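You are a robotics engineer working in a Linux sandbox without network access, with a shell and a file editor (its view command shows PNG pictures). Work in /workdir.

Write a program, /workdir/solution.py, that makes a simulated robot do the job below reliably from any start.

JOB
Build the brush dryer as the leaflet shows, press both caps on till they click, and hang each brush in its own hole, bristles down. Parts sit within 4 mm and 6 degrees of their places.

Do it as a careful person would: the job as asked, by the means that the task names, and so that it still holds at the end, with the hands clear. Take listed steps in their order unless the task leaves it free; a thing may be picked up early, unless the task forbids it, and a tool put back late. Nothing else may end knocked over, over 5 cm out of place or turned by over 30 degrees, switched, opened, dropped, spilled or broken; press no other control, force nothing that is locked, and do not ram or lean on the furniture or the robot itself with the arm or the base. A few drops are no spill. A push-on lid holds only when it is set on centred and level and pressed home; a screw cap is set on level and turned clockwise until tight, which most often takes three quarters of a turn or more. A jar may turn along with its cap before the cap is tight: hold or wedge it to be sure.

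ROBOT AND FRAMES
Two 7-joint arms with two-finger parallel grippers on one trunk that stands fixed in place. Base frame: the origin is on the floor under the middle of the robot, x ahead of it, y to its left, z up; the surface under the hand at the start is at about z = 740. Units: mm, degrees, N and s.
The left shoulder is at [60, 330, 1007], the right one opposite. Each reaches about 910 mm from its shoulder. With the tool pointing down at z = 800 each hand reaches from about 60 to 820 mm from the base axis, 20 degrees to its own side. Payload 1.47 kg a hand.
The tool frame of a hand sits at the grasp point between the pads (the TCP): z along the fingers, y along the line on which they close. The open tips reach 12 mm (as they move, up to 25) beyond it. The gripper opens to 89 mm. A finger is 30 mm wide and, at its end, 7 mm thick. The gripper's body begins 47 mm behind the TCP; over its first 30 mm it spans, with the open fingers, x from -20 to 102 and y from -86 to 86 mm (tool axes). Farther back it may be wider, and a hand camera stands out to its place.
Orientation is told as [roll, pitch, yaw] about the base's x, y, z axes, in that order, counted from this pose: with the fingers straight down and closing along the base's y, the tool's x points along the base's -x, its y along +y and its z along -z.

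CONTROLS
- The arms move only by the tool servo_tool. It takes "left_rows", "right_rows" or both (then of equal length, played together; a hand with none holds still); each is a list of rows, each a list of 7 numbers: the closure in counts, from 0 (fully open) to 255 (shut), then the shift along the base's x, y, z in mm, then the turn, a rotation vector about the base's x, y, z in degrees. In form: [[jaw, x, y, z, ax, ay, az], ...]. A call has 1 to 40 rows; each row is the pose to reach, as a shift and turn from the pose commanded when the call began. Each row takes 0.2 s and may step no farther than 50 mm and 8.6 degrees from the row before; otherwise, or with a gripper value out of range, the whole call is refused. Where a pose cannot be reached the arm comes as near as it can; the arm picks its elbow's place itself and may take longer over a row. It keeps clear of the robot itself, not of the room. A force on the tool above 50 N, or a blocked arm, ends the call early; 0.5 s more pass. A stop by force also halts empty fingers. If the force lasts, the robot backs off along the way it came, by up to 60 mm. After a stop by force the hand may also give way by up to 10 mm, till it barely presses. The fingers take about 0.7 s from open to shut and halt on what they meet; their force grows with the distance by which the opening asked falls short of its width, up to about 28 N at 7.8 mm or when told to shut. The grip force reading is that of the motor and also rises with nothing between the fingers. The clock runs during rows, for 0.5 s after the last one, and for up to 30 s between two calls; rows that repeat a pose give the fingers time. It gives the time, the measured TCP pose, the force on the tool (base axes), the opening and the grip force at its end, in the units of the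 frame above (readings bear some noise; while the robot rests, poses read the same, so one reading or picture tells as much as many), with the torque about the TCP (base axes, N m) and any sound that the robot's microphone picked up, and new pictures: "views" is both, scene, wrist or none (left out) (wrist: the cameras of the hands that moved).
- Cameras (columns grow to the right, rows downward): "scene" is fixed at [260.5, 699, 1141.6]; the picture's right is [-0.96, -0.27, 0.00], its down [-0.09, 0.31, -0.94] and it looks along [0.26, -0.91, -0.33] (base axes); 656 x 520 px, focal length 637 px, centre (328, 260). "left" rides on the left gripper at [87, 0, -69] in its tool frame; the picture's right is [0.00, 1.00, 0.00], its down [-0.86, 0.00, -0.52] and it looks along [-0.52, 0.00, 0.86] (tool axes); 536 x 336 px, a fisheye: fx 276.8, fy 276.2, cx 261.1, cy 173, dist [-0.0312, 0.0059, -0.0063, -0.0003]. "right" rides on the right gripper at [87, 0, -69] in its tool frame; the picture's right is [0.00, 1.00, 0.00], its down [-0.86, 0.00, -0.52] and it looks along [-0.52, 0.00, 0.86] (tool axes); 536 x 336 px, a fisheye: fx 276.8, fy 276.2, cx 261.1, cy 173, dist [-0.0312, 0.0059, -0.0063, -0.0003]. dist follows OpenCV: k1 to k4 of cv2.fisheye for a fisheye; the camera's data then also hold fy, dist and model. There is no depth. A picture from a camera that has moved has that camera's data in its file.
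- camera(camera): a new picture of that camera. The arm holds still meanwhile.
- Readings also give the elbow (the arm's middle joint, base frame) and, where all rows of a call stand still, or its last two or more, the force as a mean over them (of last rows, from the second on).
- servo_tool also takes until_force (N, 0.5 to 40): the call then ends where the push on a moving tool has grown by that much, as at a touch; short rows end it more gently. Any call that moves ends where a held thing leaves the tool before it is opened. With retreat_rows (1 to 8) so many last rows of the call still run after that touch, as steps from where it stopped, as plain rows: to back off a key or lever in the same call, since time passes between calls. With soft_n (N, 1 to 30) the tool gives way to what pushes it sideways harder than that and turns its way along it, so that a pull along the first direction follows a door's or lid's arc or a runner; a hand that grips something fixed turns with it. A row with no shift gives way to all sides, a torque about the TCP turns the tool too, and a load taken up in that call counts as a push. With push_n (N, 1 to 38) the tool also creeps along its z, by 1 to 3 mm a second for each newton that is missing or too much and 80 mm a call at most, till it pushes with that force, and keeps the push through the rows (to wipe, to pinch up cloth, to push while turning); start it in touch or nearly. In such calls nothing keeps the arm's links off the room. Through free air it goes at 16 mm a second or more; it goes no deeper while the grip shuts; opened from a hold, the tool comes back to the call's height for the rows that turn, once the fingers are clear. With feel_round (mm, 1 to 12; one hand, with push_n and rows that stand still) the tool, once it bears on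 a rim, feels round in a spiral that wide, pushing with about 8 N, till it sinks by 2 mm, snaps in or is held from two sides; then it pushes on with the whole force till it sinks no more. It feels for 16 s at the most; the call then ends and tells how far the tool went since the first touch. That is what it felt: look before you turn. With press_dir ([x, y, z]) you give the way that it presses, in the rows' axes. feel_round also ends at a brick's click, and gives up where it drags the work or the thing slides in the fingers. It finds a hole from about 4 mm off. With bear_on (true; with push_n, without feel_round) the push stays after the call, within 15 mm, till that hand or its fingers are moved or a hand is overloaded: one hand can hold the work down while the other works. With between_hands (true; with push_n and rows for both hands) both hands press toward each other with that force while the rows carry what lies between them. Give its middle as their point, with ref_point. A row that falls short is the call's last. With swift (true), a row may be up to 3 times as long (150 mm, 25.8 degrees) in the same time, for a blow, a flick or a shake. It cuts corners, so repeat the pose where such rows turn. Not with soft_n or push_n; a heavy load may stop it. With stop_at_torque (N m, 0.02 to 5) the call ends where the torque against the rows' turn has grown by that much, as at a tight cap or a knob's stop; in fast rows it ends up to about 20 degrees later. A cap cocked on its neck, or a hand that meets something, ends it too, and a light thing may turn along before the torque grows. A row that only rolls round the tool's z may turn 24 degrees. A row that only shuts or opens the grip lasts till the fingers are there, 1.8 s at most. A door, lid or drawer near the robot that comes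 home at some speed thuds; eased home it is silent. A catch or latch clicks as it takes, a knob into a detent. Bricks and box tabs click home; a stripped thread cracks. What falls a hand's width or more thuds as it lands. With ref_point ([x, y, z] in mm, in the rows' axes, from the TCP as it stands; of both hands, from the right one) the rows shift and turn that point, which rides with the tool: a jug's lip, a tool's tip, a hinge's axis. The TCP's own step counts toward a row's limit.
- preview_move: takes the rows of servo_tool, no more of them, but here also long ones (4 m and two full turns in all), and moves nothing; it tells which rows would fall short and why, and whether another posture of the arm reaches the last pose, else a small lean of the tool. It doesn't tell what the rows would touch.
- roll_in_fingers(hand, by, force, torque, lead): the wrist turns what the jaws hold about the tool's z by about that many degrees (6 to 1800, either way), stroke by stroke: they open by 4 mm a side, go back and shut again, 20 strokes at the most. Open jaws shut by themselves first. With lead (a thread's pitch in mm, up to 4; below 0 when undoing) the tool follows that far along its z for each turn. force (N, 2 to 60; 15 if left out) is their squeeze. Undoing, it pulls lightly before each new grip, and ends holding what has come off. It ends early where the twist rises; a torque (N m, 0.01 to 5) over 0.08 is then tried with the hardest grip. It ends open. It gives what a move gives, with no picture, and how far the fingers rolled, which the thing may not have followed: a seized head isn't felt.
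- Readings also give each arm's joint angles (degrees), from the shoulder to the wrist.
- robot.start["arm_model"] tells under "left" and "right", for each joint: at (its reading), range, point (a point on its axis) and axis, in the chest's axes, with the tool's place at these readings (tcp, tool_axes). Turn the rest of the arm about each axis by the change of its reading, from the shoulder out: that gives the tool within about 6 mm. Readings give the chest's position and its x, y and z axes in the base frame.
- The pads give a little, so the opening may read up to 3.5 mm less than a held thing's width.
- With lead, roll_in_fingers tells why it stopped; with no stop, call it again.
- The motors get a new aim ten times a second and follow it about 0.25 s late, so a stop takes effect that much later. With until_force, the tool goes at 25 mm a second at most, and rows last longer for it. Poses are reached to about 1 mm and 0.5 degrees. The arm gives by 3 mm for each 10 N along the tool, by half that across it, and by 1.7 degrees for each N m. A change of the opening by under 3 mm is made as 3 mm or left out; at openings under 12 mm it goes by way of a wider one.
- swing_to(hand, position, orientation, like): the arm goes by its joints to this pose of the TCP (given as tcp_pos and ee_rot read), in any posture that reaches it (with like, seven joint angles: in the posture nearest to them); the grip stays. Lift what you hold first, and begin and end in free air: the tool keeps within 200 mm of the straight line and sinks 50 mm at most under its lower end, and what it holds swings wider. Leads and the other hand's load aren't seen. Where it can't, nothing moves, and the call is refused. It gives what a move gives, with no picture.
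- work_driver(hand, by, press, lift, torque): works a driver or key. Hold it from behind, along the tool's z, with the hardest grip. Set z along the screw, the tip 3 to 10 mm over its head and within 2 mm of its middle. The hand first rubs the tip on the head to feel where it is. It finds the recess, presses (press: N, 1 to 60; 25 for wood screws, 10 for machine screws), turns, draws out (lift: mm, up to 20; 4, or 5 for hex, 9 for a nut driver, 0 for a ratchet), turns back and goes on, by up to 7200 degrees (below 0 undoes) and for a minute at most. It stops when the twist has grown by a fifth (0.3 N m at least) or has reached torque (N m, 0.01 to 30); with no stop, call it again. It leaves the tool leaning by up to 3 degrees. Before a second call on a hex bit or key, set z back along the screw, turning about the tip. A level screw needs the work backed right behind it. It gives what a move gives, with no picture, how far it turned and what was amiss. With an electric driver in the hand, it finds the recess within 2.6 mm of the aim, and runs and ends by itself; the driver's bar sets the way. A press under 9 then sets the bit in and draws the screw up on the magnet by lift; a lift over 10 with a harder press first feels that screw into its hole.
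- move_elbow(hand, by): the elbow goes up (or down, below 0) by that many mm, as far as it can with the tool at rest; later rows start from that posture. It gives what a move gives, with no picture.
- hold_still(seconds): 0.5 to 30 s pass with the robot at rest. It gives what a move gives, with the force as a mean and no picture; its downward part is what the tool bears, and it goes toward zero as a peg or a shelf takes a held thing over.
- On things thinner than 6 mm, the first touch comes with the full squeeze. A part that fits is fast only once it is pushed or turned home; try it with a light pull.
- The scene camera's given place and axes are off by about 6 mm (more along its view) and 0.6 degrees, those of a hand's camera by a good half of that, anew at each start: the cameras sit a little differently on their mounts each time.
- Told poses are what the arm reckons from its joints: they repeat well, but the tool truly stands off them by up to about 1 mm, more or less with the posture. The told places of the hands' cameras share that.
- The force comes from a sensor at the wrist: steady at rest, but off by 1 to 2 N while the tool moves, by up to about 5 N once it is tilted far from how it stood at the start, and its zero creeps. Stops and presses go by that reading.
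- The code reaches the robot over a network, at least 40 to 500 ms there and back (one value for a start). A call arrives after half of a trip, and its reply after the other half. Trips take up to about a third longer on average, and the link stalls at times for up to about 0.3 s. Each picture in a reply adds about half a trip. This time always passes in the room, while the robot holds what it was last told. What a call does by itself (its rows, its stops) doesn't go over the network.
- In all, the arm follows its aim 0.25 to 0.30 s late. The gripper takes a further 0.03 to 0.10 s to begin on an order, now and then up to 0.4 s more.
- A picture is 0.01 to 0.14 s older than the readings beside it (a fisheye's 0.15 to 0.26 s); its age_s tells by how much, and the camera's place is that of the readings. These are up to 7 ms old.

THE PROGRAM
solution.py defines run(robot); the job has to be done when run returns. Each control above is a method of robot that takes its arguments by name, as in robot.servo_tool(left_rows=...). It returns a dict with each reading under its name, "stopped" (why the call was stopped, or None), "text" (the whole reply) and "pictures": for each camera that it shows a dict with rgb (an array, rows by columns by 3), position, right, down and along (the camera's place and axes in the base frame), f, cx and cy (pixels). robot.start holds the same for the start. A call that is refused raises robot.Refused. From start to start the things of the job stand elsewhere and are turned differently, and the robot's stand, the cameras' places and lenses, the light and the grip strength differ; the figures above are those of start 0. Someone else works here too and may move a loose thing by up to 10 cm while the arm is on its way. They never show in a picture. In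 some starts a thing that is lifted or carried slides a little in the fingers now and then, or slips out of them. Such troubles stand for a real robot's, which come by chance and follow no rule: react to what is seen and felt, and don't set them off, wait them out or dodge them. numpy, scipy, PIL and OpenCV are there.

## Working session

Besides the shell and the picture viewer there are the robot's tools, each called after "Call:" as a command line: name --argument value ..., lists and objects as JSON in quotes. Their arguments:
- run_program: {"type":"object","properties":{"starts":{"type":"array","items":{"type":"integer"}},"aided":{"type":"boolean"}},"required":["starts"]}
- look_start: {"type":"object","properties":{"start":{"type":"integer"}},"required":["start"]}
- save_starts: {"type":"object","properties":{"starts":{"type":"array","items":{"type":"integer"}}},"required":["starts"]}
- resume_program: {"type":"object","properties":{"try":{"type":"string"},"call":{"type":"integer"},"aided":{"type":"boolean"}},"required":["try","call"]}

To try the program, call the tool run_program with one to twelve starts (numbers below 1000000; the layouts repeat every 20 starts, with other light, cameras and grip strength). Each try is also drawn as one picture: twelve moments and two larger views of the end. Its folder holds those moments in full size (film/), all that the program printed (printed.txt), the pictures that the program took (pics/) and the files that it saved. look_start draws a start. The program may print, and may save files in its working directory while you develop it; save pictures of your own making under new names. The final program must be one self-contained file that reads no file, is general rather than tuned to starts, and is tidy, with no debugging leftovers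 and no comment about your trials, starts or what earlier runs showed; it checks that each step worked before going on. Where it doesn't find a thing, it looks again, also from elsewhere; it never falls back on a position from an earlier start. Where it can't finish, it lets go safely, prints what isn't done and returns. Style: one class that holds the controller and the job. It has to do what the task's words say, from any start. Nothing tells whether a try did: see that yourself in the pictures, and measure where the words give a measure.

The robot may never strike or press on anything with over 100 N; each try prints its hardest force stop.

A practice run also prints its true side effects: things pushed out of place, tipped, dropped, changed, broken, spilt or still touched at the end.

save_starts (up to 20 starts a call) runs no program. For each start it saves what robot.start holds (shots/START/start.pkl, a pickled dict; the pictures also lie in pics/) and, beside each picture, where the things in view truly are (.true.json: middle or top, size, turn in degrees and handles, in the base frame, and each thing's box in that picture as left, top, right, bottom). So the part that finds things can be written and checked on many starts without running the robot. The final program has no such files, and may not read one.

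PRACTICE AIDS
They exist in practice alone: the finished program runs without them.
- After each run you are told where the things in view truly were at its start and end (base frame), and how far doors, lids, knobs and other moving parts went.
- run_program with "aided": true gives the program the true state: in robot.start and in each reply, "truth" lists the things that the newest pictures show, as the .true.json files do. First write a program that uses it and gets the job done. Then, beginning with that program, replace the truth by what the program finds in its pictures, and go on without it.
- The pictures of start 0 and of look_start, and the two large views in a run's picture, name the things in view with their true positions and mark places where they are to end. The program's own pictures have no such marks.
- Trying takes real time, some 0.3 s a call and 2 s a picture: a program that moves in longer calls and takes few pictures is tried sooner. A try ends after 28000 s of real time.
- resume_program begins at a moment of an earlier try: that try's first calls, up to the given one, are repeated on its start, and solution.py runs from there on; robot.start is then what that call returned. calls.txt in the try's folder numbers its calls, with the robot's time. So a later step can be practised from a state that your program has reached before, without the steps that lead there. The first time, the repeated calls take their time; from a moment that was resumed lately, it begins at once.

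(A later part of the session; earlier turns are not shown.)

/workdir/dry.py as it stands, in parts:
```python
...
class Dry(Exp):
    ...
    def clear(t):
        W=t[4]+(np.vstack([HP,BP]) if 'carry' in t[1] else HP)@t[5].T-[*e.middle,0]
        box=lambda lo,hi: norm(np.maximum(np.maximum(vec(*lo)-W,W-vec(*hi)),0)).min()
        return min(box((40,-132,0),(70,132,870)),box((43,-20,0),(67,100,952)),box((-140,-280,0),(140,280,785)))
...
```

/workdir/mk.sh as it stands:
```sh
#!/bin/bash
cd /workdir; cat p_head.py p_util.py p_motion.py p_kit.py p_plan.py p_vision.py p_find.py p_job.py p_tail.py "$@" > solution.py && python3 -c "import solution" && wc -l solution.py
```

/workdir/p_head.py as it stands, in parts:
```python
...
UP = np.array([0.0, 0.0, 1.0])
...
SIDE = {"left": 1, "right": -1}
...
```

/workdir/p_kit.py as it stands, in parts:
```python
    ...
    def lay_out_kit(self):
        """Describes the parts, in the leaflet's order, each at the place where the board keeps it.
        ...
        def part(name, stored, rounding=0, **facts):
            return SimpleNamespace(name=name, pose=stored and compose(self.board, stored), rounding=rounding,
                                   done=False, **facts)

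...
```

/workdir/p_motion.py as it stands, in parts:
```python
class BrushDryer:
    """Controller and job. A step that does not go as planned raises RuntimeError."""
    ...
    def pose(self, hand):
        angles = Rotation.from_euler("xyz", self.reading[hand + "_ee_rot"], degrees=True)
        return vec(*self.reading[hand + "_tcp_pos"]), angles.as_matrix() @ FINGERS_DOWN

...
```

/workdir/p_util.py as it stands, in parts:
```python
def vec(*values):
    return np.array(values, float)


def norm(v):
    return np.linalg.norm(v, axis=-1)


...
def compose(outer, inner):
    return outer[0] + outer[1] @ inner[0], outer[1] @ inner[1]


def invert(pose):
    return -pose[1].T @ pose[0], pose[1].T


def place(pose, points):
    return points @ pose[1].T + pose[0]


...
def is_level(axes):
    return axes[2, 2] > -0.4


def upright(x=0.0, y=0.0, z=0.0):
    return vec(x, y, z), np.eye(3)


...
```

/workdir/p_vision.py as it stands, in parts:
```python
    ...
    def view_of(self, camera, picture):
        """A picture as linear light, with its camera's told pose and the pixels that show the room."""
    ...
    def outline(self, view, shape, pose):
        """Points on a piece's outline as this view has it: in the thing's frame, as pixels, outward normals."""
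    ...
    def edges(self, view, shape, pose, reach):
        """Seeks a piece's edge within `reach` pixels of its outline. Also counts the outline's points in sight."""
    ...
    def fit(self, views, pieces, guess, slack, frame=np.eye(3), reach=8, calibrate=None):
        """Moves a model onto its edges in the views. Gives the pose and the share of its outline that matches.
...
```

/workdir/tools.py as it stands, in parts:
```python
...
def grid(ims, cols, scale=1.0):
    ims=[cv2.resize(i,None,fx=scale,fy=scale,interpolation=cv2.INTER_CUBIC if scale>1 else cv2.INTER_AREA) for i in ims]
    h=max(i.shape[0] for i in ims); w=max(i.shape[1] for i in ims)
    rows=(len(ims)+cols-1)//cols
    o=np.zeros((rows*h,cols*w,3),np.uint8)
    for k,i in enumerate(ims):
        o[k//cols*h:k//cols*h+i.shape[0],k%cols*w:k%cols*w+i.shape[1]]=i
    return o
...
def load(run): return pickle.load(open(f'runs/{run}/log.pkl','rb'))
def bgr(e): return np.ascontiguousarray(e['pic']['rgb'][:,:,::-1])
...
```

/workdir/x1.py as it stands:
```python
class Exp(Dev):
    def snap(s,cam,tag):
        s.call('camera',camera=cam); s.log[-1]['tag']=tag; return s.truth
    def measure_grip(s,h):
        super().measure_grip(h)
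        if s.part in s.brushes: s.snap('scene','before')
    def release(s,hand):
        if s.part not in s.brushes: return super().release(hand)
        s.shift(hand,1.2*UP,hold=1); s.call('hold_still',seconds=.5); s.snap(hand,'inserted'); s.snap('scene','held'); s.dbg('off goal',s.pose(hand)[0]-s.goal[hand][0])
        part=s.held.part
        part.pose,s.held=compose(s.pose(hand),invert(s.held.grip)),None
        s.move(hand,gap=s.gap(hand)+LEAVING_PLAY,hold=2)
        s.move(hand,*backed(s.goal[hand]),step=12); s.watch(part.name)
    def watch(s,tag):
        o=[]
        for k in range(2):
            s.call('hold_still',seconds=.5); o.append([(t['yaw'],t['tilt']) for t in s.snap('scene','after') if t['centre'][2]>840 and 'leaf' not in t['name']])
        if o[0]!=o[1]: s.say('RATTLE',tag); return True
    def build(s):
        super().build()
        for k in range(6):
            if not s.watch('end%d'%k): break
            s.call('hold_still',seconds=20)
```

Call:
run_program --starts '[1,3,4,5,6,7,8,9,10,11,13,18]' --aided true

```text
start 1: the program ran to its end; ended at 1246 s after 821 calls; force stops 0; side effects: none; picture: runs/024_start1/film.png
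truly, at the start (base frame, mm): brush rail middle [430.0, -55.0, 765.0], turned -90.0 degrees; square post middle [364.0, 30.0, 802.0], turned -90.0 degrees; square post middle [364.0, -140.0, 802.0], turned -90.0 degrees; pink blush brush middle [450.0, -262.0, 769.0], turned -90.0 degrees; black buffing brush middle [453.0, 196.0, 768.0], turned -90.0 degrees; teal contour brush middle [452.0, 112.0, 767.0], turned -90.0 degrees; red concealer brush middle [455.0, -304.0, 766.0], turned -90.0 degrees; purple blending brush middle [454.0, 154.0, 765.0], turned -90.0 degrees; yellow liner brush middle [458.0, -220.0, 764.0], turned -90.0 degrees; post cap middle [289.0, -123.0, 749.0], turned 106.0 degrees; post cap middle [282.0, -167.0, 749.0], turned 150.0 degrees; green work board middle [468.0, -55.0, 756.0], turned -90.0 degrees; dryer foot middle [523.0, -55.0, 761.0], turned -90.0 degrees; dryer leaflet middle [736.0, -29.0, 873.0], turned -87.0 degrees
truly, at the end (base frame, mm): brush rail middle [523.0, -55.0, 845.0], turned -90.0 degrees; square post middle [523.0, 64.0, 808.0], turned -90.0 degrees; square post middle [523.0, -173.0, 808.0], turned -90.0 degrees; pink blush brush middle [524.0, 33.0, 866.0], turned 144.0 degrees; black buffing brush middle [524.0, -3.0, 869.0], turned -77.0 degrees; teal contour brush middle [524.0, -37.0, 868.0], turned -100.0 degrees; red concealer brush middle [497.0, -15.0, 762.0], turned 0.0 degrees; purple blending brush middle [523.0, -107.0, 870.0], turned 129.0 degrees; yellow liner brush middle [523.0, -143.0, 874.0], turned 21.0 degrees; post cap middle [523.0, 64.0, 861.0], turned 114.0 degrees; post cap middle [523.0, -173.0, 861.0], turned 148.0 degrees
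rail: the right hand did not arrive (stopped (right hand): the held thing left the tool; the commanded pose is now the measured one)
red brush: the right hand did not arrive (stopped in row 4 (right hand): the held thing left the tool; the commanded pose is now the measured one)
red brush: it is nowhere to be seen
red brush: it is nowhere to be seen
red brush: it is nowhere to be seen
RATTLE yellow brush
RATTLE end0
RATTLE end1
RATTLE end2
Not done: red brush
t 1246.2 calls 821 pecks {}

start 3: the program ran to its end; ended at 688 s after 538 calls; force stops 0; side effects: none; picture: runs/024_start3/film.png
truly, at the start (base frame, mm): brush rail middle [530.0, -5.0, 765.0], turned -90.0 degrees; square post middle [464.0, 80.0, 802.0], turned -90.0 degrees; square post middle [464.0, -90.0, 802.0], turned -90.0 degrees; pink blush brush middle [550.0, -212.0, 769.0], turned -90.0 degrees; black buffing brush middle [553.0, 246.0, 768.0], turned -90.0 degrees; teal contour brush middle [552.0, 162.0, 767.0], turned -90.0 degrees; red concealer brush middle [555.0, -254.0, 766.0], turned -90.0 degrees; purple blending brush middle [554.0, 204.0, 765.0], turned -90.0 degrees; yellow liner brush middle [558.0, -170.0, 764.0], turned -90.0 degrees; post cap middle [549.0, 318.0, 749.0], turned -1.0 degrees; post cap middle [528.0, -311.0, 749.0], turned -175.0 degrees; green work board middle [568.0, -5.0, 756.0], turned -90.0 degrees; dryer foot middle [623.0, -5.0, 761.0], turned -90.0 degrees; dryer leaflet middle [853.0, 26.0, 873.0], turned -99.0 degrees
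truly, at the end (base frame, mm): brush rail middle [622.0, -4.0, 845.0], turned -90.0 degrees; square post middle [622.0, 114.0, 808.0], turned -91.0 degrees; square post middle [623.0, -122.0, 808.0], turned -90.0 degrees; pink blush brush middle [622.0, 84.0, 866.0], turned 161.0 degrees; black buffing brush middle [622.0, 49.0, 869.0], turned -101.0 degrees; teal contour brush middle [622.0, 14.0, 868.0], turned -17.0 degrees; red concealer brush middle [622.0, -21.0, 870.0], turned -146.0 degrees; purple blending brush middle [622.0, -56.0, 870.0], turned -122.0 degrees; yellow liner brush middle [623.0, -91.0, 873.0], turned -160.0 degrees; post cap middle [622.0, 114.0, 861.0], turned 2.0 degrees; post cap middle [623.0, -122.0, 861.0], turned -170.0 degrees
RATTLE teal brush
RATTLE purple brush
RATTLE yellow brush
The dryer is built and all brushes hang in it.
t 688.0 calls 538 pecks {}

start 4: the program ran to its end; ended at 655 s after 479 calls; force stops 0; side effects: none; picture: runs/024_start4/film.png
truly, at the start (base frame, mm): brush rail middle [430.0, -55.0, 765.0], turned -90.0 degrees; square post middle [364.0, 30.0, 802.0], turned -90.0 degrees; square post middle [364.0, -140.0, 802.0], turned -90.0 degrees; pink blush brush middle [450.0, -262.0, 769.0], turned -90.0 degrees; black buffing brush middle [453.0, 196.0, 768.0], turned -90.0 degrees; teal contour brush middle [452.0, 112.0, 767.0], turned -90.0 degrees; red concealer brush middle [455.0, -304.0, 766.0], turned -90.0 degrees; purple blending brush middle [454.0, 154.0, 765.0], turned -90.0 degrees; yellow liner brush middle [458.0, -220.0, 764.0], turned -90.0 degrees; post cap middle [345.0, -92.0, 756.0], turned 93.0 degrees; post cap middle [304.0, -14.0,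 749.0], turned -116.0 degrees; dryer foot middle [523.0, -55.0, 761.0], turned -90.0 degrees; green work board middle [468.0, -55.0, 756.0], turned -90.0 degrees; dryer leaflet middle [774.0, -14.0, 873.0], turned -96.0 degrees
truly, at the end (base frame, mm): brush rail middle [523.0, -55.0, 845.0], turned -90.0 degrees; square post middle [523.0, 64.0, 808.0], turned -90.0 degrees; square post middle [523.0, -172.0, 808.0], turned -90.0 degrees; pink blush brush middle [523.0, 33.0, 866.0], turned -103.0 degrees; black buffing brush middle [523.0, -2.0, 869.0], turned -125.0 degrees; teal contour brush middle [522.0, -38.0, 868.0], turned -70.0 degrees; red concealer brush middle [522.0, -73.0, 870.0], turned -96.0 degrees; purple blending brush middle [523.0, -107.0, 870.0], turned -96.0 degrees; yellow liner brush middle [523.0, -142.0, 873.0], turned -127.0 degrees; post cap middle [523.0, -172.0, 861.0], turned 90.0 degrees; post cap middle [523.0, 64.0, 861.0], turned -111.0 degrees
The dryer is built and all brushes hang in it.
t 654.7 calls 479 pecks {}

start 5: the program ran to its end; ended at 854 s after 564 calls; force stops 0; side effects: none; picture: runs/024_start5/film.png
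truly, at the start (base frame, mm): brush rail middle [580.0, -105.0, 765.0], turned -90.0 degrees; square post middle [514.0, -20.0, 802.0], turned -90.0 degrees; square post middle [514.0, -190.0, 802.0], turned -90.0 degrees; pink blush brush middle [600.0, -312.0, 769.0], turned -90.0 degrees; black buffing brush middle [603.0, 146.0, 768.0], turned -90.0 degrees; teal contour brush middle [602.0, 62.0, 767.0], turned -90.0 degrees; red concealer brush middle [605.0, -354.0, 766.0], turned -90.0 degrees; purple blending brush middle [604.0, 104.0, 765.0], turned -90.0 degrees; yellow liner brush middle [608.0, -270.0, 764.0], turned -90.0 degrees; post cap middle [453.0, -253.0, 749.0], turned -105.0 degrees; post cap middle [482.0, 66.0, 756.0], turned 40.0 degrees; green work board middle [618.0, -105.0, 756.0], turned -90.0 degrees; dryer foot middle [673.0, -105.0, 761.0], turned -90.0 degrees
truly, at the end (base frame, mm): brush rail middle [673.0, -105.0, 845.0], turned -90.0 degrees; square post middle [672.0, 14.0, 808.0], turned -90.0 degrees; square post middle [673.0, -222.0, 808.0], turned -90.0 degrees; pink blush brush middle [600.0, -312.0, 769.0], turned -90.0 degrees; black buffing brush middle [603.0, 146.0, 768.0], turned -90.0 degrees; teal contour brush middle [602.0, 62.0, 767.0], turned -90.0 degrees; red concealer brush middle [605.0, -354.0, 766.0], turned -90.0 degrees; purple blending brush middle [604.0, 104.0, 765.0], turned -90.0 degrees; yellow liner brush middle [608.0, -270.0, 764.0], turned -90.0 degrees; post cap middle [453.0, -253.0, 749.0], turned -105.0 degrees; post cap middle [775.0, 18.0, 748.0], turned 137.0 degrees
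left cap: it is not seen in its seat
left cap: it is nowhere to be seen
left cap: it is nowhere to be seen
left cap: no camera can get there
Not done: left cap, right cap, pink brush, black brush, teal brush, red brush, purple brush, yellow brush
t 853.4 calls 564 pecks {}

start 6: the program ran to its end; ended at 679 s after 486 calls; force stops 0; side effects: none; picture: runs/024_start6/film.png
truly, at the start (base frame, mm): brush rail middle [480.0, 45.0, 765.0], turned -90.0 degrees; square post middle [414.0, 130.0, 802.0], turned -90.0 degrees; square post middle [414.0, -40.0, 802.0], turned -90.0 degrees; pink blush brush middle [500.0, -162.0, 769.0], turned -90.0 degrees; black buffing brush middle [503.0, 296.0, 768.0], turned -90.0 degrees; teal contour brush middle [502.0, 212.0, 767.0], turned -90.0 degrees; red concealer brush middle [505.0, -204.0, 766.0], turned -90.0 degrees; purple blending brush middle [504.0, 254.0, 765.0], turned -90.0 degrees; yellow liner brush middle [508.0, -120.0, 764.0], turned -90.0 degrees; post cap middle [480.0, 345.0, 749.0], turned -25.0 degrees; post cap middle [416.0, -278.0, 749.0], turned 34.0 degrees; green work board middle [518.0, 45.0, 756.0], turned -90.0 degrees; dryer foot middle [573.0, 45.0, 761.0], turned -90.0 degrees
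truly, at the end (base frame, mm): brush rail middle [573.0, 46.0, 845.0], turned -90.0 degrees; square post middle [574.0, 164.0, 808.0], turned -90.0 degrees; square post middle [573.0, -72.0, 808.0], turned -90.0 degrees; pink blush brush middle [573.0, 134.0, 866.0], turned 99.0 degrees; black buffing brush middle [573.0, 99.0, 869.0], turned -173.0 degrees; teal contour brush middle [573.0, 64.0, 868.0], turned 170.0 degrees; red concealer brush middle [573.0, 29.0, 870.0], turned 120.0 degrees; purple blending brush middle [572.0, -6.0, 870.0], turned 153.0 degrees; yellow liner brush middle [572.0, -42.0, 873.0], turned -91.0 degrees; post cap middle [574.0, 164.0, 861.0], turned -110.0 degrees; post cap middle [573.0, -73.0, 861.0], turned 28.0 degrees
RATTLE purple brush
The dryer is built and all brushes hang in it.
t 679.3 calls 486 pecks {}

start 7: the program ran to its end; ended at 821 s after 623 calls; force stops 0; side effects: none; picture: runs/024_start7/film.png
truly, at the start (base frame, mm): brush rail middle [380.0, 95.0, 765.0], turned -90.0 degrees; square post middle [314.0, 180.0, 802.0], turned -90.0 degrees; square post middle [314.0, 10.0, 802.0], turned -90.0 degrees; pink blush brush middle [400.0, -112.0, 769.0], turned -90.0 degrees; black buffing brush middle [403.0, 346.0, 768.0], turned -90.0 degrees; teal contour brush middle [402.0, 262.0, 767.0], turned -90.0 degrees; red concealer brush middle [405.0, -154.0, 766.0], turned -90.0 degrees; purple blending brush middle [404.0, 304.0, 765.0], turned -90.0 degrees; yellow liner brush middle [408.0, -70.0, 764.0], turned -90.0 degrees; post cap middle [262.0, 110.0, 749.0], turned 108.0 degrees; post cap middle [252.0, 43.0, 749.0], turned 129.0 degrees; dryer foot middle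 [473.0, 95.0, 761.0], turned -90.0 degrees; green work board middle [418.0, 95.0, 756.0], turned -90.0 degrees; dryer leaflet middle [726.0, 48.0, 873.0], turned -94.0 degrees
truly, at the end (base frame, mm): brush rail middle [473.0, 95.0, 845.0], turned -90.0 degrees; square post middle [473.0, 213.0, 808.0], turned -90.0 degrees; square post middle [473.0, -23.0, 808.0], turned -90.0 degrees; pink blush brush middle [398.0, -113.0, 769.0], turned -89.0 degrees; black buffing brush middle [473.0, 148.0, 869.0], turned -94.0 degrees; teal contour brush middle [473.0, 113.0, 868.0], turned -70.0 degrees; red concealer brush middle [473.0, 78.0, 870.0], turned -105.0 degrees; purple blending brush middle [473.0, 43.0, 870.0], turned -96.0 degrees; yellow liner brush middle [473.0, 8.0, 873.0], turned -124.0 degrees; post cap middle [473.0, 213.0, 861.0], turned -73.0 degrees; post cap middle [473.0, -23.0, 861.0], turned 127.0 degrees
pink brush: swing_to was refused: it found no way there; nothing moved
pink brush: swing_to was refused: it found no way there; nothing moved
pink brush: swing_to was refused: it found no way there; nothing moved
pink brush: swing_to was refused: it found no way there; nothing moved
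yellow brush: no hand can take it as it lies
Not done: pink brush
t 821.2 calls 619 pecks {'right post': 2, 'pink brush': 4}

start 8: the program ran to its end; ended at 673 s after 481 calls; force stops 0; side effects: none; picture: runs/024_start8/film.png
truly, at the start (base frame, mm): brush rail middle [480.0, -55.0, 765.0], turned -90.0 degrees; square post middle [414.0, 30.0, 802.0], turned -90.0 degrees; square post middle [414.0, -140.0, 802.0], turned -90.0 degrees; pink blush brush middle [500.0, -262.0, 769.0], turned -90.0 degrees; black buffing brush middle [503.0, 196.0, 768.0], turned -90.0 degrees; teal contour brush middle [502.0, 112.0, 767.0], turned -90.0 degrees; red concealer brush middle [505.0, -304.0, 766.0], turned -90.0 degrees; purple blending brush middle [504.0, 154.0, 765.0], turned -90.0 degrees; yellow liner brush middle [508.0, -220.0, 764.0], turned -90.0 degrees; post cap middle [538.0, 258.0, 749.0], turned -168.0 degrees; post cap middle [355.0, -175.0, 749.0], turned 41.0 degrees; green work board middle [518.0, -55.0, 756.0], turned -90.0 degrees; dryer foot middle [573.0, -55.0, 761.0], turned -90.0 degrees
truly, at the end (base frame, mm): brush rail middle [573.0, -53.0, 845.0], turned -90.0 degrees; square post middle [573.0, 65.0, 808.0], turned -90.0 degrees; square post middle [574.0, -171.0, 808.0], turned -90.0 degrees; pink blush brush middle [573.0, 34.0, 866.0], turned -99.0 degrees; black buffing brush middle [573.0, -1.0, 869.0], turned -124.0 degrees; teal contour brush middle [574.0, -36.0, 868.0], turned -38.0 degrees; red concealer brush middle [573.0, -71.0, 870.0], turned -101.0 degrees; purple blending brush middle [573.0, -106.0, 870.0], turned -97.0 degrees; yellow liner brush middle [574.0, -140.0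, 873.0], turned -127.0 degrees; post cap middle [530.0, 115.0, 758.0], turned -29.0 degrees; post cap middle [574.0, -171.0, 861.0], turned 35.0 degrees
RATTLE teal brush
The dryer is built and all brushes hang in it.
t 672.8 calls 481 pecks {}

start 9: the program ran to its end; ended at 1308 s after 910 calls; force stops 0; side effects: none; picture: runs/024_start9/film.png
truly, at the start (base frame, mm): brush rail middle [530.0, 45.0, 765.0], turned -90.0 degrees; square post middle [464.0, 130.0, 802.0], turned -90.0 degrees; square post middle [464.0, -40.0, 802.0], turned -90.0 degrees; pink blush brush middle [550.0, -162.0, 769.0], turned -90.0 degrees; black buffing brush middle [553.0, 296.0, 768.0], turned -90.0 degrees; teal contour brush middle [552.0, 212.0, 767.0], turned -90.0 degrees; red concealer brush middle [555.0, -204.0, 766.0], turned -90.0 degrees; purple blending brush middle [554.0, 254.0, 765.0], turned -90.0 degrees; yellow liner brush middle [558.0, -120.0, 764.0], turned -90.0 degrees; post cap middle [410.0, 265.0, 749.0], turned -89.0 degrees; post cap middle [447.0, -97.0, 756.0], turned 75.0 degrees; green work board middle [568.0, 45.0, 756.0], turned -90.0 degrees; dryer foot middle [623.0, 45.0, 761.0], turned -90.0 degrees
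truly, at the end (base frame, mm): brush rail middle [623.0, 45.0, 845.0], turned -90.0 degrees; square post middle [623.0, 163.0, 808.0], turned -90.0 degrees; square post middle [623.0, -73.0, 808.0], turned -90.0 degrees; pink blush brush middle [550.0, -162.0, 769.0], turned -90.0 degrees; black buffing brush middle [553.0, 296.0, 768.0], turned -90.0 degrees; teal contour brush middle [552.0, 212.0, 767.0], turned -90.0 degrees; red concealer brush middle [555.0, -204.0, 766.0], turned -90.0 degrees; purple blending brush middle [554.0, 254.0, 765.0], turned -90.0 degrees; yellow liner brush middle [558.0, -120.0, 764.0], turned -90.0 degrees; post cap middle [623.0, 163.0, 861.0], turned 151.0 degrees; post cap middle [730.0, -49.0, 750.0], turned -73.0 degrees
rail: the left hand did not arrive (stopped (left hand): the held thing left the tool; the commanded pose is now the measured one)
right cap: it is not seen in its seat
right cap: it is nowhere to be seen
right cap: it is nowhere to be seen
right cap: it is nowhere to be seen
Not done: right cap, pink brush, black brush, teal brush, red brush, purple brush, yellow brush
t 1307.5 calls 910 pecks {}

start 10: the program ran to its end; ended at 651 s after 486 calls; force stops 0; side effects: none; picture: runs/024_start10/film.png
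truly, at the start (base frame, mm): brush rail middle [530.0, -5.0, 765.0], turned -90.0 degrees; square post middle [464.0, 80.0, 802.0], turned -90.0 degrees; square post middle [464.0, -90.0, 802.0], turned -90.0 degrees; pink blush brush middle [550.0, -212.0, 769.0], turned -90.0 degrees; black buffing brush middle [553.0, 246.0, 768.0], turned -90.0 degrees; teal contour brush middle [552.0, 162.0, 767.0], turned -90.0 degrees; red concealer brush middle [555.0, -254.0, 766.0], turned -90.0 degrees; purple blending brush middle [554.0, 204.0, 765.0], turned -90.0 degrees; yellow liner brush middle [558.0, -170.0, 764.0], turned -90.0 degrees; post cap middle [403.0, 135.0, 749.0], turned 27.0 degrees; post cap middle [409.0, 91.0, 749.0], turned -96.0 degrees; green work board middle [568.0, -5.0, 756.0], turned -90.0 degrees; dryer foot middle [623.0, -5.0, 761.0], turned -90.0 degrees
truly, at the end (base frame, mm): brush rail middle [624.0, -4.0, 845.0], turned -90.0 degrees; square post middle [624.0, 114.0, 808.0], turned -90.0 degrees; square post middle [624.0, -122.0, 808.0], turned -90.0 degrees; pink blush brush middle [624.0, 83.0, 866.0], turned -26.0 degrees; black buffing brush middle [624.0, 49.0, 869.0], turned -68.0 degrees; teal contour brush middle [624.0, 13.0, 868.0], turned -74.0 degrees; red concealer brush middle [624.0, -22.0, 870.0], turned -96.0 degrees; purple blending brush middle [624.0, -56.0, 870.0], turned -97.0 degrees; yellow liner brush middle [624.0, -92.0, 873.0], turned -128.0 degrees; post cap middle [624.0, 114.0, 861.0], turned 33.0 degrees; post cap middle [624.0, -122.0, 861.0], turned -95.0 degrees
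RATTLE black brush
The dryer is built and all brushes hang in it.
t 650.5 calls 486 pecks {}

start 11: the program ran to its end; ended at 661 s after 468 calls; force stops 0; side effects: none; picture: runs/024_start11/film.png
truly, at the start (base frame, mm): brush rail middle [430.0, -55.0, 765.0], turned -90.0 degrees; square post middle [364.0, 30.0, 802.0], turned -90.0 degrees; square post middle [364.0, -140.0, 802.0], turned -90.0 degrees; pink blush brush middle [450.0, -262.0, 769.0], turned -90.0 degrees; black buffing brush middle [453.0, 196.0, 768.0], turned -90.0 degrees; teal contour brush middle [452.0, 112.0, 767.0], turned -90.0 degrees; red concealer brush middle [455.0, -304.0, 766.0], turned -90.0 degrees; purple blending brush middle [454.0, 154.0, 765.0], turned -90.0 degrees; yellow liner brush middle [458.0, -220.0, 764.0], turned -90.0 degrees; post cap middle [455.0, 261.0, 749.0], turned 76.0 degrees; post cap middle [300.0, -48.0, 749.0], turned -136.0 degrees; green work board middle [468.0, -55.0, 756.0], turned -90.0 degrees; dryer foot middle [523.0, -55.0, 761.0], turned -90.0 degrees
truly, at the end (base frame, mm): brush rail middle [523.0, -56.0, 845.0], turned -90.0 degrees; square post middle [522.0, 63.0, 808.0], turned -89.0 degrees; square post middle [522.0, -173.0, 808.0], turned -90.0 degrees; pink blush brush middle [522.0, 32.0, 866.0], turned 2.0 degrees; black buffing brush middle [522.0, -3.0, 869.0], turned 62.0 degrees; teal contour brush middle [523.0, -38.0, 868.0], turned 29.0 degrees; red concealer brush middle [523.0, -73.0, 870.0], turned 35.0 degrees; purple blending brush middle [523.0, -108.0, 870.0], turned 132.0 degrees; yellow liner brush middle [523.0, -143.0, 873.0], turned -123.0 degrees; post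 cap middle [522.0, 63.0, 861.0], turned 78.0 degrees; post cap middle [522.0, -173.0, 861.0], turned -139.0 degrees
RATTLE purple brush
The dryer is built and all brushes hang in it.
t 660.8 calls 468 pecks {}

start 13: the program ran to its end; ended at 715 s after 479 calls; force stops 0; side effects: none; picture: runs/024_start13/film.png
truly, at the start (base frame, mm): brush rail middle [480.0, 95.0, 765.0], turned -90.0 degrees; square post middle [414.0, 180.0, 802.0], turned -90.0 degrees; square post middle [414.0, 10.0, 802.0], turned -90.0 degrees; pink blush brush middle [500.0, -112.0, 769.0], turned -90.0 degrees; black buffing brush middle [503.0, 346.0, 768.0], turned -90.0 degrees; teal contour brush middle [502.0, 262.0, 767.0], turned -90.0 degrees; red concealer brush middle [505.0, -154.0, 766.0], turned -90.0 degrees; purple blending brush middle [504.0, 304.0, 765.0], turned -90.0 degrees; yellow liner brush middle [508.0, -70.0, 764.0], turned -90.0 degrees; post cap middle [351.0, 170.0, 749.0], turned 117.0 degrees; post cap middle [348.0, 62.0, 749.0], turned 92.0 degrees; green work board middle [518.0, 95.0, 756.0], turned -90.0 degrees; dryer foot middle [573.0, 95.0, 761.0], turned -90.0 degrees
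truly, at the end (base frame, mm): brush rail middle [574.0, 96.0, 845.0], turned -90.0 degrees; square post middle [574.0, 213.0, 808.0], turned -90.0 degrees; square post middle [573.0, -22.0, 808.0], turned -90.0 degrees; pink blush brush middle [573.0, 184.0, 866.0], turned -97.0 degrees; black buffing brush middle [573.0, 148.0, 869.0], turned -89.0 degrees; teal contour brush middle [573.0, 113.0, 868.0], turned -69.0 degrees; red concealer brush middle [573.0, 78.0, 870.0], turned -96.0 degrees; purple blending brush middle [574.0, 43.0, 870.0], turned -96.0 degrees; yellow liner brush middle [573.0, 8.0, 873.0], turned -127.0 degrees; post cap middle [574.0, 213.0, 861.0], turned 118.0 degrees; post cap middle [573.0, -22.0, 861.0], turned 89.0 degrees
The dryer is built and all brushes hang in it.
t 714.9 calls 479 pecks {}

start 18: the program ran to its end; ended at 786 s after 487 calls; force stops 0; side effects: none; picture: runs/024_start18/film.png
truly, at the start (base frame, mm): brush rail middle [430.0, -5.0, 765.0], turned -90.0 degrees; square post middle [364.0, 80.0, 802.0], turned -90.0 degrees; square post middle [364.0, -90.0, 802.0], turned -90.0 degrees; pink blush brush middle [450.0, -212.0, 769.0], turned -90.0 degrees; black buffing brush middle [453.0, 246.0, 768.0], turned -90.0 degrees; teal contour brush middle [452.0, 162.0, 767.0], turned -90.0 degrees; red concealer brush middle [455.0, -254.0, 766.0], turned -90.0 degrees; purple blending brush middle [454.0, 204.0, 765.0], turned -90.0 degrees; yellow liner brush middle [458.0, -170.0, 764.0], turned -90.0 degrees; post cap middle [335.0, 213.0, 756.0], turned 120.0 degrees; post cap middle [313.0, -207.0, 749.0], turned -90.0 degrees; dryer foot middle [523.0, -5.0,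 761.0], turned -90.0 degrees; green work board middle [468.0, -5.0, 756.0], turned -90.0 degrees; dryer leaflet middle [741.0, 26.0, 873.0], turned -85.0 degrees
truly, at the end (base frame, mm): brush rail middle [523.0, -4.0, 845.0], turned -90.0 degrees; square post middle [523.0, 114.0, 808.0], turned -90.0 degrees; square post middle [523.0, -123.0, 808.0], turned -90.0 degrees; pink blush brush middle [523.0, 84.0, 866.0], turned -99.0 degrees; black buffing brush middle [523.0, 49.0, 869.0], turned -93.0 degrees; teal contour brush middle [523.0, 14.0, 868.0], turned -69.0 degrees; red concealer brush middle [523.0, -21.0, 870.0], turned -96.0 degrees; purple blending brush middle [522.0, -56.0, 870.0], turned -96.0 degrees; yellow liner brush middle [522.0, -91.0, 873.0], turned -127.0 degrees; post cap middle [523.0, 114.0, 861.0], turned 121.0 degrees; post cap middle [523.0, -123.0, 861.0], turned 141.0 degrees
The dryer is built and all brushes hang in it.
t 786.0 calls 487 pecks {}
```

```bash
cd /workdir
for s in 5 9; do echo "--- $s"; grep -n -A14 "===== \(left\|right\) cap" runs/024_start$s/full.txt | cut -c1-230 | grep -v "examine.*False" | tail -n +1 | head -34; done
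```

```text
--- 5
23:[130 194.8] ===== left cap
24-[145 219.7] examine left cap True [0.49, 0.49, -0.13, 0.22, 0.28, 0.34, 0.32, 0.32, 0.31, 0.33, 0.33, 0.29, 0.22, 0.32, 0.29] (array([-140.8,  171.6,   -7.7]), array([-0.,  0.,  1.]), '[-5.   0.4 -7.3] tilt 0')
25-[145 219.7] plan left cap left [ 0.  0. 35.] 0
26-[150 227.1] base left cap left 0.85 moved [ 0.2 -0.2 -0. ] err [0.  0.1 0.6] tilt 0 rel [55.3  0.3 90.7] [ 0.3 -0.   0.2]
27-[155 233.6] match left cap 0.72 moved [ 0.7 -0.2  0. ] err [-4.3  0.2 -7.3] tilt 0 in seat 
28-[164 247.2] grip left cap 0.82 slid [ 0.2  0.  -2.2] turn [-0.  0.  0.] err [-4.3  0.1 -5.4] tilt 0
29-[166 251.3] lower 4.3 F [0.0, 0.3, 0.6] off goal [ 0.6  0.2 -0. ]
30-[168 254.1]      >> heard: thud
31-[172 258.6] match left cap 0.08 moved [-1.7  3.   0.4] err [-104.2   -2.2  119.6] tilt 180 in seat [-1.7  2.8  5.5]
32-[172 258.6] TROUBLE RuntimeError: it is not seen in its seat
34-[226 336.2] board True 0.87 [ 618.  -105.1  748. ] [ 0.   0.  -0.1] {'left': array([ 1.7,  1.6, -3.1, -0.3,  0.2, -0.4]), 'right': array([ 0.6,  1.5,  3.4, -0. ,  0.3, -0.3]), 'scene': array([0., 0., 0., 0., 0., 0.])}
--- 9
30:[202 280.9] ===== left cap
32-[254 351.6] board True 0.86 [568.2  45.6 748. ] [0.  0.  0.1] {'left': array([-3.1, -5.2,  0.9, -0. ,  0. , -0.3]), 'right': array([ 2.3,  4.5, -3.5, -0. ,  0.3, -0.3]), 'scene': array([0., 0., 0., 0., 0., 0.])}
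34-[285 398.4] examine left cap True [0.4, -0.1, 0.21, 0.2, 0.26, 0.17, 0.06, 0.21, 0.76, 0.54, 0.23, 0.28, 0.14, 0.11] (array([-149.3,  219.5,    1.7]), array([-1.,  0., -0.]), '[0.4 0.3 0.7] tilt 90')
35-[285 398.4] plan left cap left [-18.   0.  17.] 5
36-[290 405.5] base left cap left 0.88 moved [ 0.5  0.  -0.1] err [0.7 0.6 0.8] tilt 0 rel [55.5 -0.  90.8] [-0.   0.1  0.3]
37-[295 414.2] match left cap 0.57 moved [ 0.4  0.6 -0. ] err [0.8 0.8 0.7] tilt 90 in seat 
38-[307 435.4] grip left cap 0.96 slid [-2.6  0.6  1.8] turn [ 0.   0.1 -0.1] err [ 2.3 -0.4 -1.7] tilt 0
39-[309 439.5] lower -1.6 F [-0.5, 1.3, 3.2] off goal [ 1.3 -0.5 -0. ]
40-[315 446.4] match left cap 0.6 moved [ 1.5 -0.4  0.9] err [ 2.7 -0.7 -1. ] tilt 0 in seat [ 1.6 -0.3 -0.7]
41-[326 465.8]      >> heard: snap
42-[331 470.7] match left cap 0.92 moved [-2.2  0.1  0.1] err [-0.5  0.4  0. ] tilt 0 in seat [-0.5 -0.2 -0.7]
43:[331 470.7] ===== right cap
44-[347 493.2] examine right cap True [0.68, 0.67, -0.04, -0.06, 0.1, 0.15, 0.18, 0.27, 0.31, 0.25, 0.3, 0.32, 0.4, 0.3, 0.09] (array([-121.6, -142.4,   -0. ]), array([0., 0., 1.]), '[-0.5  0.2  0.5] tilt 0')
45-[347 493.2] plan right cap right [ 0.  0. 29.] 5
46-[351 498.4] base right cap right 0.83 moved [-0.1 -1.2 -0.1] err [ 0.5 -0.6  0.7] tilt 0 rel [55.4 -1.2 90.8] [-0.1  0.1  0.3]
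47-[355 502.8] match right cap 0.96 moved [-0.1 -0.1 -0. ] err [-0.6  0.   0.5] tilt 0 in seat 
48-[363 514.4] grip right cap 0.89 slid [0.5 0.3 8.2] turn [-0.  0. -0.] err [-2.1  0.1 -2.3] tilt 0
49-[365 517.8] lower 7.6 F [-0.3, 0.3, 0.3] off goal [ 0.8  0.5 -0. ]
50-[367 520.4]      >> heard: thud
51-[371 524.5] match right cap 0.18 moved [-0.6 -2.5  0. ] err [-106.1  -26.9  120.2] tilt 90 in seat [-0.3 -2.4  8.4]
52-[371 524.5] TROUBLE RuntimeError: it is not seen in its seat
54-[427 598.2] board True 0.85 [568.2  45.8 748. ] [0.  0.  0.1] {'left': array([-3.1, -5.2,  0.9, -0. ,  0. , -0.3]), 'right': array([ 2.3,  4.5, -3.5, -0. ,  0.3, -0.3]), 'scene': array([0., 0., 0., 0., 0., 0.])}
```

```bash
cd /workdir && for s in 1 3 4 5 6 7 8 9 10 11 13 18; do echo -n "$s: "; awk '/=====/{p=$4" "$5} /\] lower/{printf "%s=%s ", substr(p,1,1) substr(p,index(p," ")+1,1), $4} /\] grip/{ if ($0 ~ /slid/) {match($0,/slid \[[^]]*\]/); g=substr($0,RSTART+6,RLENGTH-7); split(g,a," "); if (a[1]^2+a[3]^2>5) printf "{%s,%s} ",a[1],a[3]}} END{print ""}' runs/024_start$s/full.txt; done; grep -h "heard\|TROUBLE" runs/024_start{1,7,8,9}/full.txt | grep -v "heard: snap$" | cut -c1-170
cat > vv.py <<'E'
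from tools import *
import glob,time,sys
exec(''.join(open(f).read() for f in ('p_head.py','p_util.py','p_motion.py','p_kit.py','p_plan.py','p_vision.py','p_find.py','p_job.py')))
np.set_printoptions(linewidth=200,suppress=True,precision=1)
def state(e):
    s=BrushDryer.__new__(BrushDryer); st=e['state']; s.mount={c:m.copy() for c,m in st['mount'].items()}; s.board=st['board']; s.lay_out_kit(); s.foot.pose=st['foot']
    for p,q in zip(s.parts,st['poses']): p.pose=q
    s.part=next((p for p in s.parts if p.name==e['part']),None); return s
def V(s,e):
    s.reading=e['read']; v=s.view_of(e['cam'],e['pic']); v.e=e
    if e['cam'] in SIDE: v.tool=s.pose(e['cam'])
    return v
def draw(s,v,pieces,pose,k=3,box=None,reach=3):
    im=bgr(v.e).copy(); im[v.clear==0]=im[v.clear==0]*.7+np.array([60,0,0]); im=cv2.resize(im,None,fx=k,fy=k,interpolation=cv2.INTER_CUBIC); A=[]
    for p in pieces:
        _,u,n=s.outline(v,p,pose); A.append(u)
        for q in u: cv2.circle(im,tuple(np.int32(((q+.5)*k-.5).round()).tolist()),1,(0,0,255),-1)
        for q in s.edges(v,p,pose,reach).pixels: cv2.circle(im,tuple(np.int32(((q+.5)*k-.5).round()).tolist()),1,(0,255,0),-1)
    if box:
        A=np.vstack(A).clip(0,v.clear.shape[::-1]); c=(A.min(0)+A.max(0))/2*k; return cv2.getRectSubPix(im,box,tuple(c.tolist()))
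    return im
def T(e,name,p=None):
    c=[t for t in e['truth'] if name in t['name']]
    return (min(c,key=lambda t:norm(vec(*t['centre'])-p)) if p is not None else c[0]) if c else None
def runs(pat): return sorted(r[5:] for r in glob.glob('runs/'+pat))
E
cat > w1.py <<'E'
from vv import *
L=load('024_start9'); ims=[]
for e in L:
    if e['tag']=='measure_grip' and 'cap' in e['part']:
        s=state(e); v=V(s,e); g=compose(v.tool,invert(e['state']['grip']))
        sl=(5,.5,5,.5,1.5,.5) if is_level(v.tool[1]) else (.7,.5,4,.2,.4,.3)
        p,q=s.fit([v],s.part.pieces,g,sl,v.tool[1],16); t=T(e,'cap',p[0]); print(t['centre'],t['tilt'],g[0]+8.5*UP,p[0]+8.5*UP,q,v.tool[0])
        ims+=[draw(s,v,s.part.pieces,p,5,(480,480)),draw(s,v,s.part.pieces,upright(*(vec(*t['centre'])-8.5*UP)),5,(480,480))]
cv2.imwrite('v/a.png',grid(ims,4))
E
python w1.py
```

```text
1: {-0.6,2.4} lp=-0.0 rp=-0.0 r=0.2 lc=0.2 rc=0.9 pb=-0.5 {-2.2,1.6} bb=-0.4 tb=-0.4 pb=-0.0 yb=0.1 
3: {-1.,-3.7} lp=3.5 rp=0.5 r=0.3 lc=-0.2 rc=1.1 pb=-1.5 bb=-0.7 tb=-0.6 rb=-0.8 pb=-0.4 yb=0.2 
4: lp=-0.5 rp=-0.2 r=0.5 lc=-0.8 rc=2.0 pb=-1.7 bb=-1.3 tb=-1.2 rb=-1.3 pb=-1.4 yb=-0.1 
5: lp=1.2 rp=1.2 r=0.4 lc=4.3 
6: lp=0.6 rp=0.1 r=0.7 lc=-0.3 rc=-0.5 pb=-0.6 bb=0.3 tb=0.2 rb=-0.6 {-2.8,1.2} pb=-0.3 yb=0.2 
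7: lp=0.4 rp=16.9 rp=-1.4 r=0.8 lc=0.0 rc=1.2 pb=3.2 pb=0.0 pb=5.1 pb=0.4 bb=-0.9 tb=-1.1 rb=-0.3 pb=-1.0 yb=-0.1 
8: lp=-2.1 rp=0.4 r=0.2 lc=-1.8 rc=0.1 pb=-1.6 bb=-1.2 tb=-0.9 rb=-0.9 pb=-1.0 yb=-0.2 
9: lp=1.3 rp=-0.6 r=0.8 {-2.6,1.8} lc=-1.6 {0.5,8.2} rc=7.6 
10: lp=-0.4 {-1.,-4.2} rp=3.9 r=0.5 lc=-0.2 rc=1.6 pb=-1.5 bb=-1.7 tb=-1.8 rb=-1.3 pb=-1.0 yb=-0.2 
11: lp=2.6 rp=1.2 r=0.6 lc=0.1 rc=-1.3 pb=-1.3 bb=-0.6 {-2.1,2.} tb=-0.6 {-2.6,3.7} rb=-1.0 pb=-0.8 yb=-0.6 
13: lp=0.2 rp=0.5 r=0.5 lc=2.2 rc=2.7 pb=-0.6 bb=-0.5 tb=-0.5 rb=-0.6 pb=-1.0 yb=-0.3 
18: lp=0.9 rp=1.0 r=0.3 lc=-0.1 {-2.,1.5} rc=-0.4 pb=-1.1 bb=-0.8 tb=-1.3 rb=-0.9 pb=-1.1 yb=-0.5 
[114 168.5] TROUBLE RuntimeError: the right hand did not arrive (stopped (right hand): the held thing left the tool; the commanded pose is now the measured one)
[434 643.0]      >> heard: thud | stopped in row 4 (right hand): the held thing left the tool; the commanded pose is now the measured one
[434 643.0] TROUBLE RuntimeError: the right hand did not arrive (stopped in row 4 (right hand): the held thing left the tool; the commanded pose is now the measured one)
[527 773.0] TROUBLE RuntimeError: it is nowhere to be seen
[618 901.7] TROUBLE RuntimeError: it is nowhere to be seen
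[711 1030.9] TROUBLE RuntimeError: it is nowhere to be seen
[247 336.8] TROUBLE RuntimeError: swing_to was refused: it found no way there; nothing moved
[290 395.7] TROUBLE RuntimeError: swing_to was refused: it found no way there; nothing moved
[333 452.7] TROUBLE RuntimeError: swing_to was refused: it found no way there; nothing moved
[376 509.5] TROUBLE RuntimeError: swing_to was refused: it found no way there; nothing moved
[552 736.9] TROUBLE RuntimeError: no hand can take it as it lies
[340 479.4]      >> heard: pop
[343 483.0]      >> heard: thud
[120 168.5] TROUBLE RuntimeError: the left hand did not arrive (stopped (left hand): the held thing left the tool; the commanded pose is now the measured one)
[367 520.4]      >> heard: thud
[371 524.5] TROUBLE RuntimeError: it is not seen in its seat
[553 781.4] TROUBLE RuntimeError: it is nowhere to be seen
[720 1025.6] TROUBLE RuntimeError: it is nowhere to be seen
[900 1294.0] TROUBLE RuntimeError: it is nowhere to be seen
[623.0, 164.0, 891.0] 0 [623.4 164.1 891.9] [625.3 163.6 889.3] 0.96 [605.5 162.4 900.4]
[627.0, -74.0, 887.0] 0 [624.3 -73.6 892.9] [624.8 -73.9 884.7] 0.8928571428571429 [624.4 -73.7 913.4]
```

View /workdir/v/a.png

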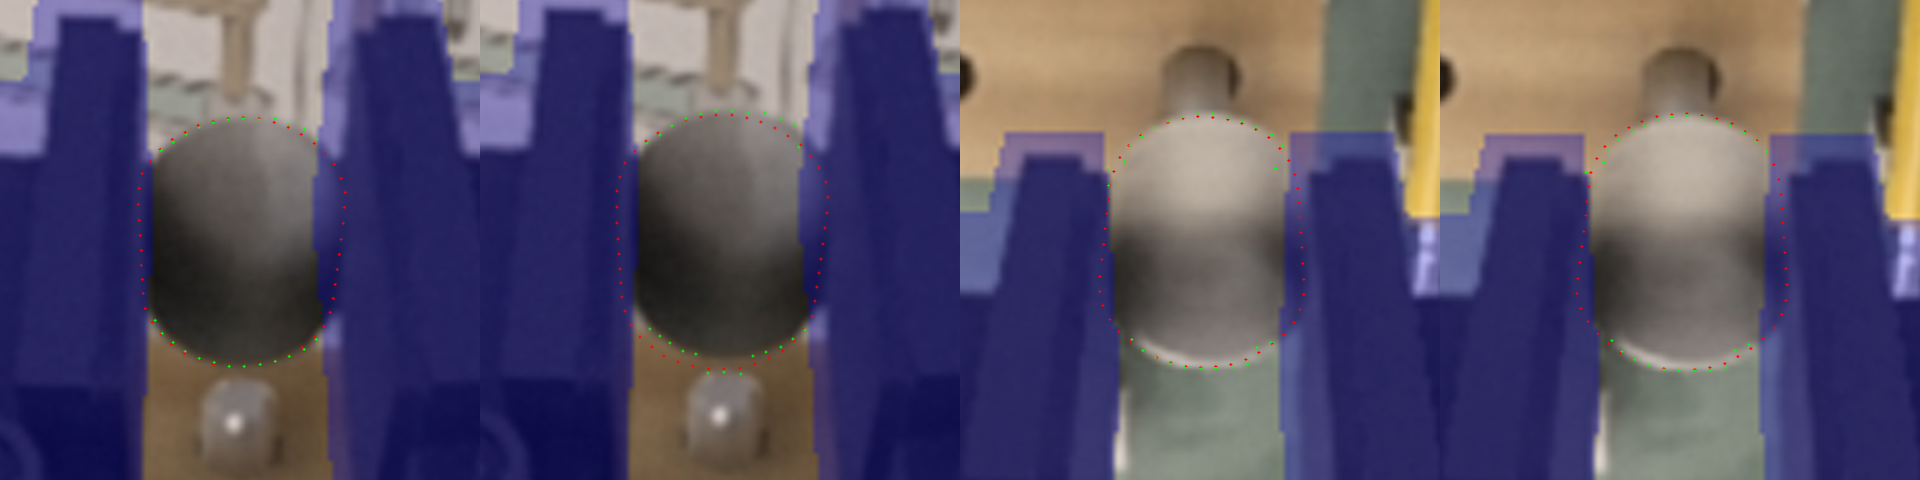

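```bash
cd /workdir && grep -n "cap in\|on cap\|pushed\|snap\|pecks" runs/021_start37/full.txt | cut -c1-170; grep -h "cap in\|on cap" runs/021_start{20,21,23,24,26,27,28,30,33,38}/full.txt runs/017*/full.txt | awk '{printf "%s%s ", substr($1,1,1), $7}'; echo
cat > w2.py <<'E'
from vv import *
for r in runs('024_*')+runs('023_*'):
    o=[]
    for e in load(r):
        if e['tag']=='measure_grip':
            s=state(e); s.reading=e['read']; tool=s.pose(e['cam']); p=s.part; g=compose(tool,invert(e['state']['grip'])); mid=place(g,np.mean(p.block,1))
            t=T(e,{'post':'square post','cap':'post cap','rail':'brush rail'}.get(p.name.split()[-1],p.name.split()[0]),mid)
            d=(vec(*t['centre'])-mid)@tool[1]
            if np.abs(d).max()>2.2: o.append((p.name,d,t['tilt'],is_level(tool[1])))
    print(r,*o)
E
python w2.py
```

```text
4:cap in t 199.3 [523.0, 114.3, 901.3] err [ 0.8  0.1 -0.7] F [0.6, 0.3, -0.2] T [-0.05, 0.08, -0.01] gap 18.7
5:cap pecks 8
6:on cap t 207.4 [522.7, 114.0, 900.8] err [ 0.5 -0.2 -1.2] F [0.6, 0.0, 0.0] T [-0.01, 0.09, -0.01] gap 0.0
7:pushed t 209.8 [525.2, 112.5, 895.0] err [0. 0. 0.] F [-0.2, 0.3, 14.0] T [-0.02, 0.06, -0.01] gap 0.0
8:     >> 212.1 heard: snap
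9:pushed t 212.1 [527.2, 111.5, 894.1] err [0. 0. 0.] F [-1.9, 0.7, 23.4] T [-0.02, 0.25, 0.01] gap 0.0
10:snap at 23
11:cap in t 243.4 [524.2, -122.5, 883.2] err [ 0.8  0.5 -0. ] F [-0.4, -0.3, 0.7] T [0.03, -0.01, 0.0] gap 18.7
12:on cap t 250.6 [523.8, -122.7, 894.8] err [ 0.4  0.3 -0. ] F [-0.3, -0.4, 0.7] T [0.05, -0.01, 0.0] gap 0.0
13:pushed t 253.1 [526.3, -121.5, 894.3] err [0. 0. 0.] F [-1.5, -0.6, 15.0] T [0.0, 0.07, 0.02] gap 0.0
14:     >> 255.4 heard: snap
15:pushed t 255.4 [528.1, -120.9, 893.2] err [0. 0. 0.] F [-2.4, -1.3, 23.2] T [0.04, 0.11, 0.03] gap 0.0
16:snap at 23
c882.4] o895.9] c882.1] o895.2] c882.6] o894.9] c883.3] o895.4] c883.8] o895.4] c883.2] o895.4] c883.2] o894.5] c881.9] o894.9] c886.4] o895.0] c882.8] o895.2] c883.4] o895.0] c883.8] o895.1] c883.6] o895.0] c882.8] o894.8] c883.9] o895.0] c883.1] o894.8] c883.1] o894.8] c881.7] o894.7] c881.8] o895.0] c883.1] o894.9] c883.2] o894.9] c883.4] o895.0] 
024_start1 ('black brush', array([-2.4,  0.5,  1.1]), 1, np.True_)
024_start10 ('right post', array([-3.2,  0.3, -0.2]), 0, np.False_)
024_start11 ('left post', array([-3.5,  1. ,  1.4]), 0, np.False_) ('red brush', array([-2.5,  0.2,  2.8]), 2, np.True_)
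024_start13
024_start18 ('right post', array([-3. ,  0.3,  0. ]), 0, np.False_)
024_start3 ('left post', array([-3.8,  0.3, -0.6]), 0, np.False_)
024_start4
024_start5 ('left cap', array([ 4.5,  0.2, -7.6]), 0, np.False_)
024_start6 ('left post', array([-2.6,  0.5,  0.5]), 0, np.False_) ('purple brush', array([-3.4,  0.4, -1. ]), 0, np.True_)
024_start7
024_start8
024_start9 ('right cap', array([2.6, 0.4, 5.9]), 0, np.False_)
023_start0 ('purple brush', array([ 0.3, -0.5,  2.7]), 1, np.True_)
023_start2
```

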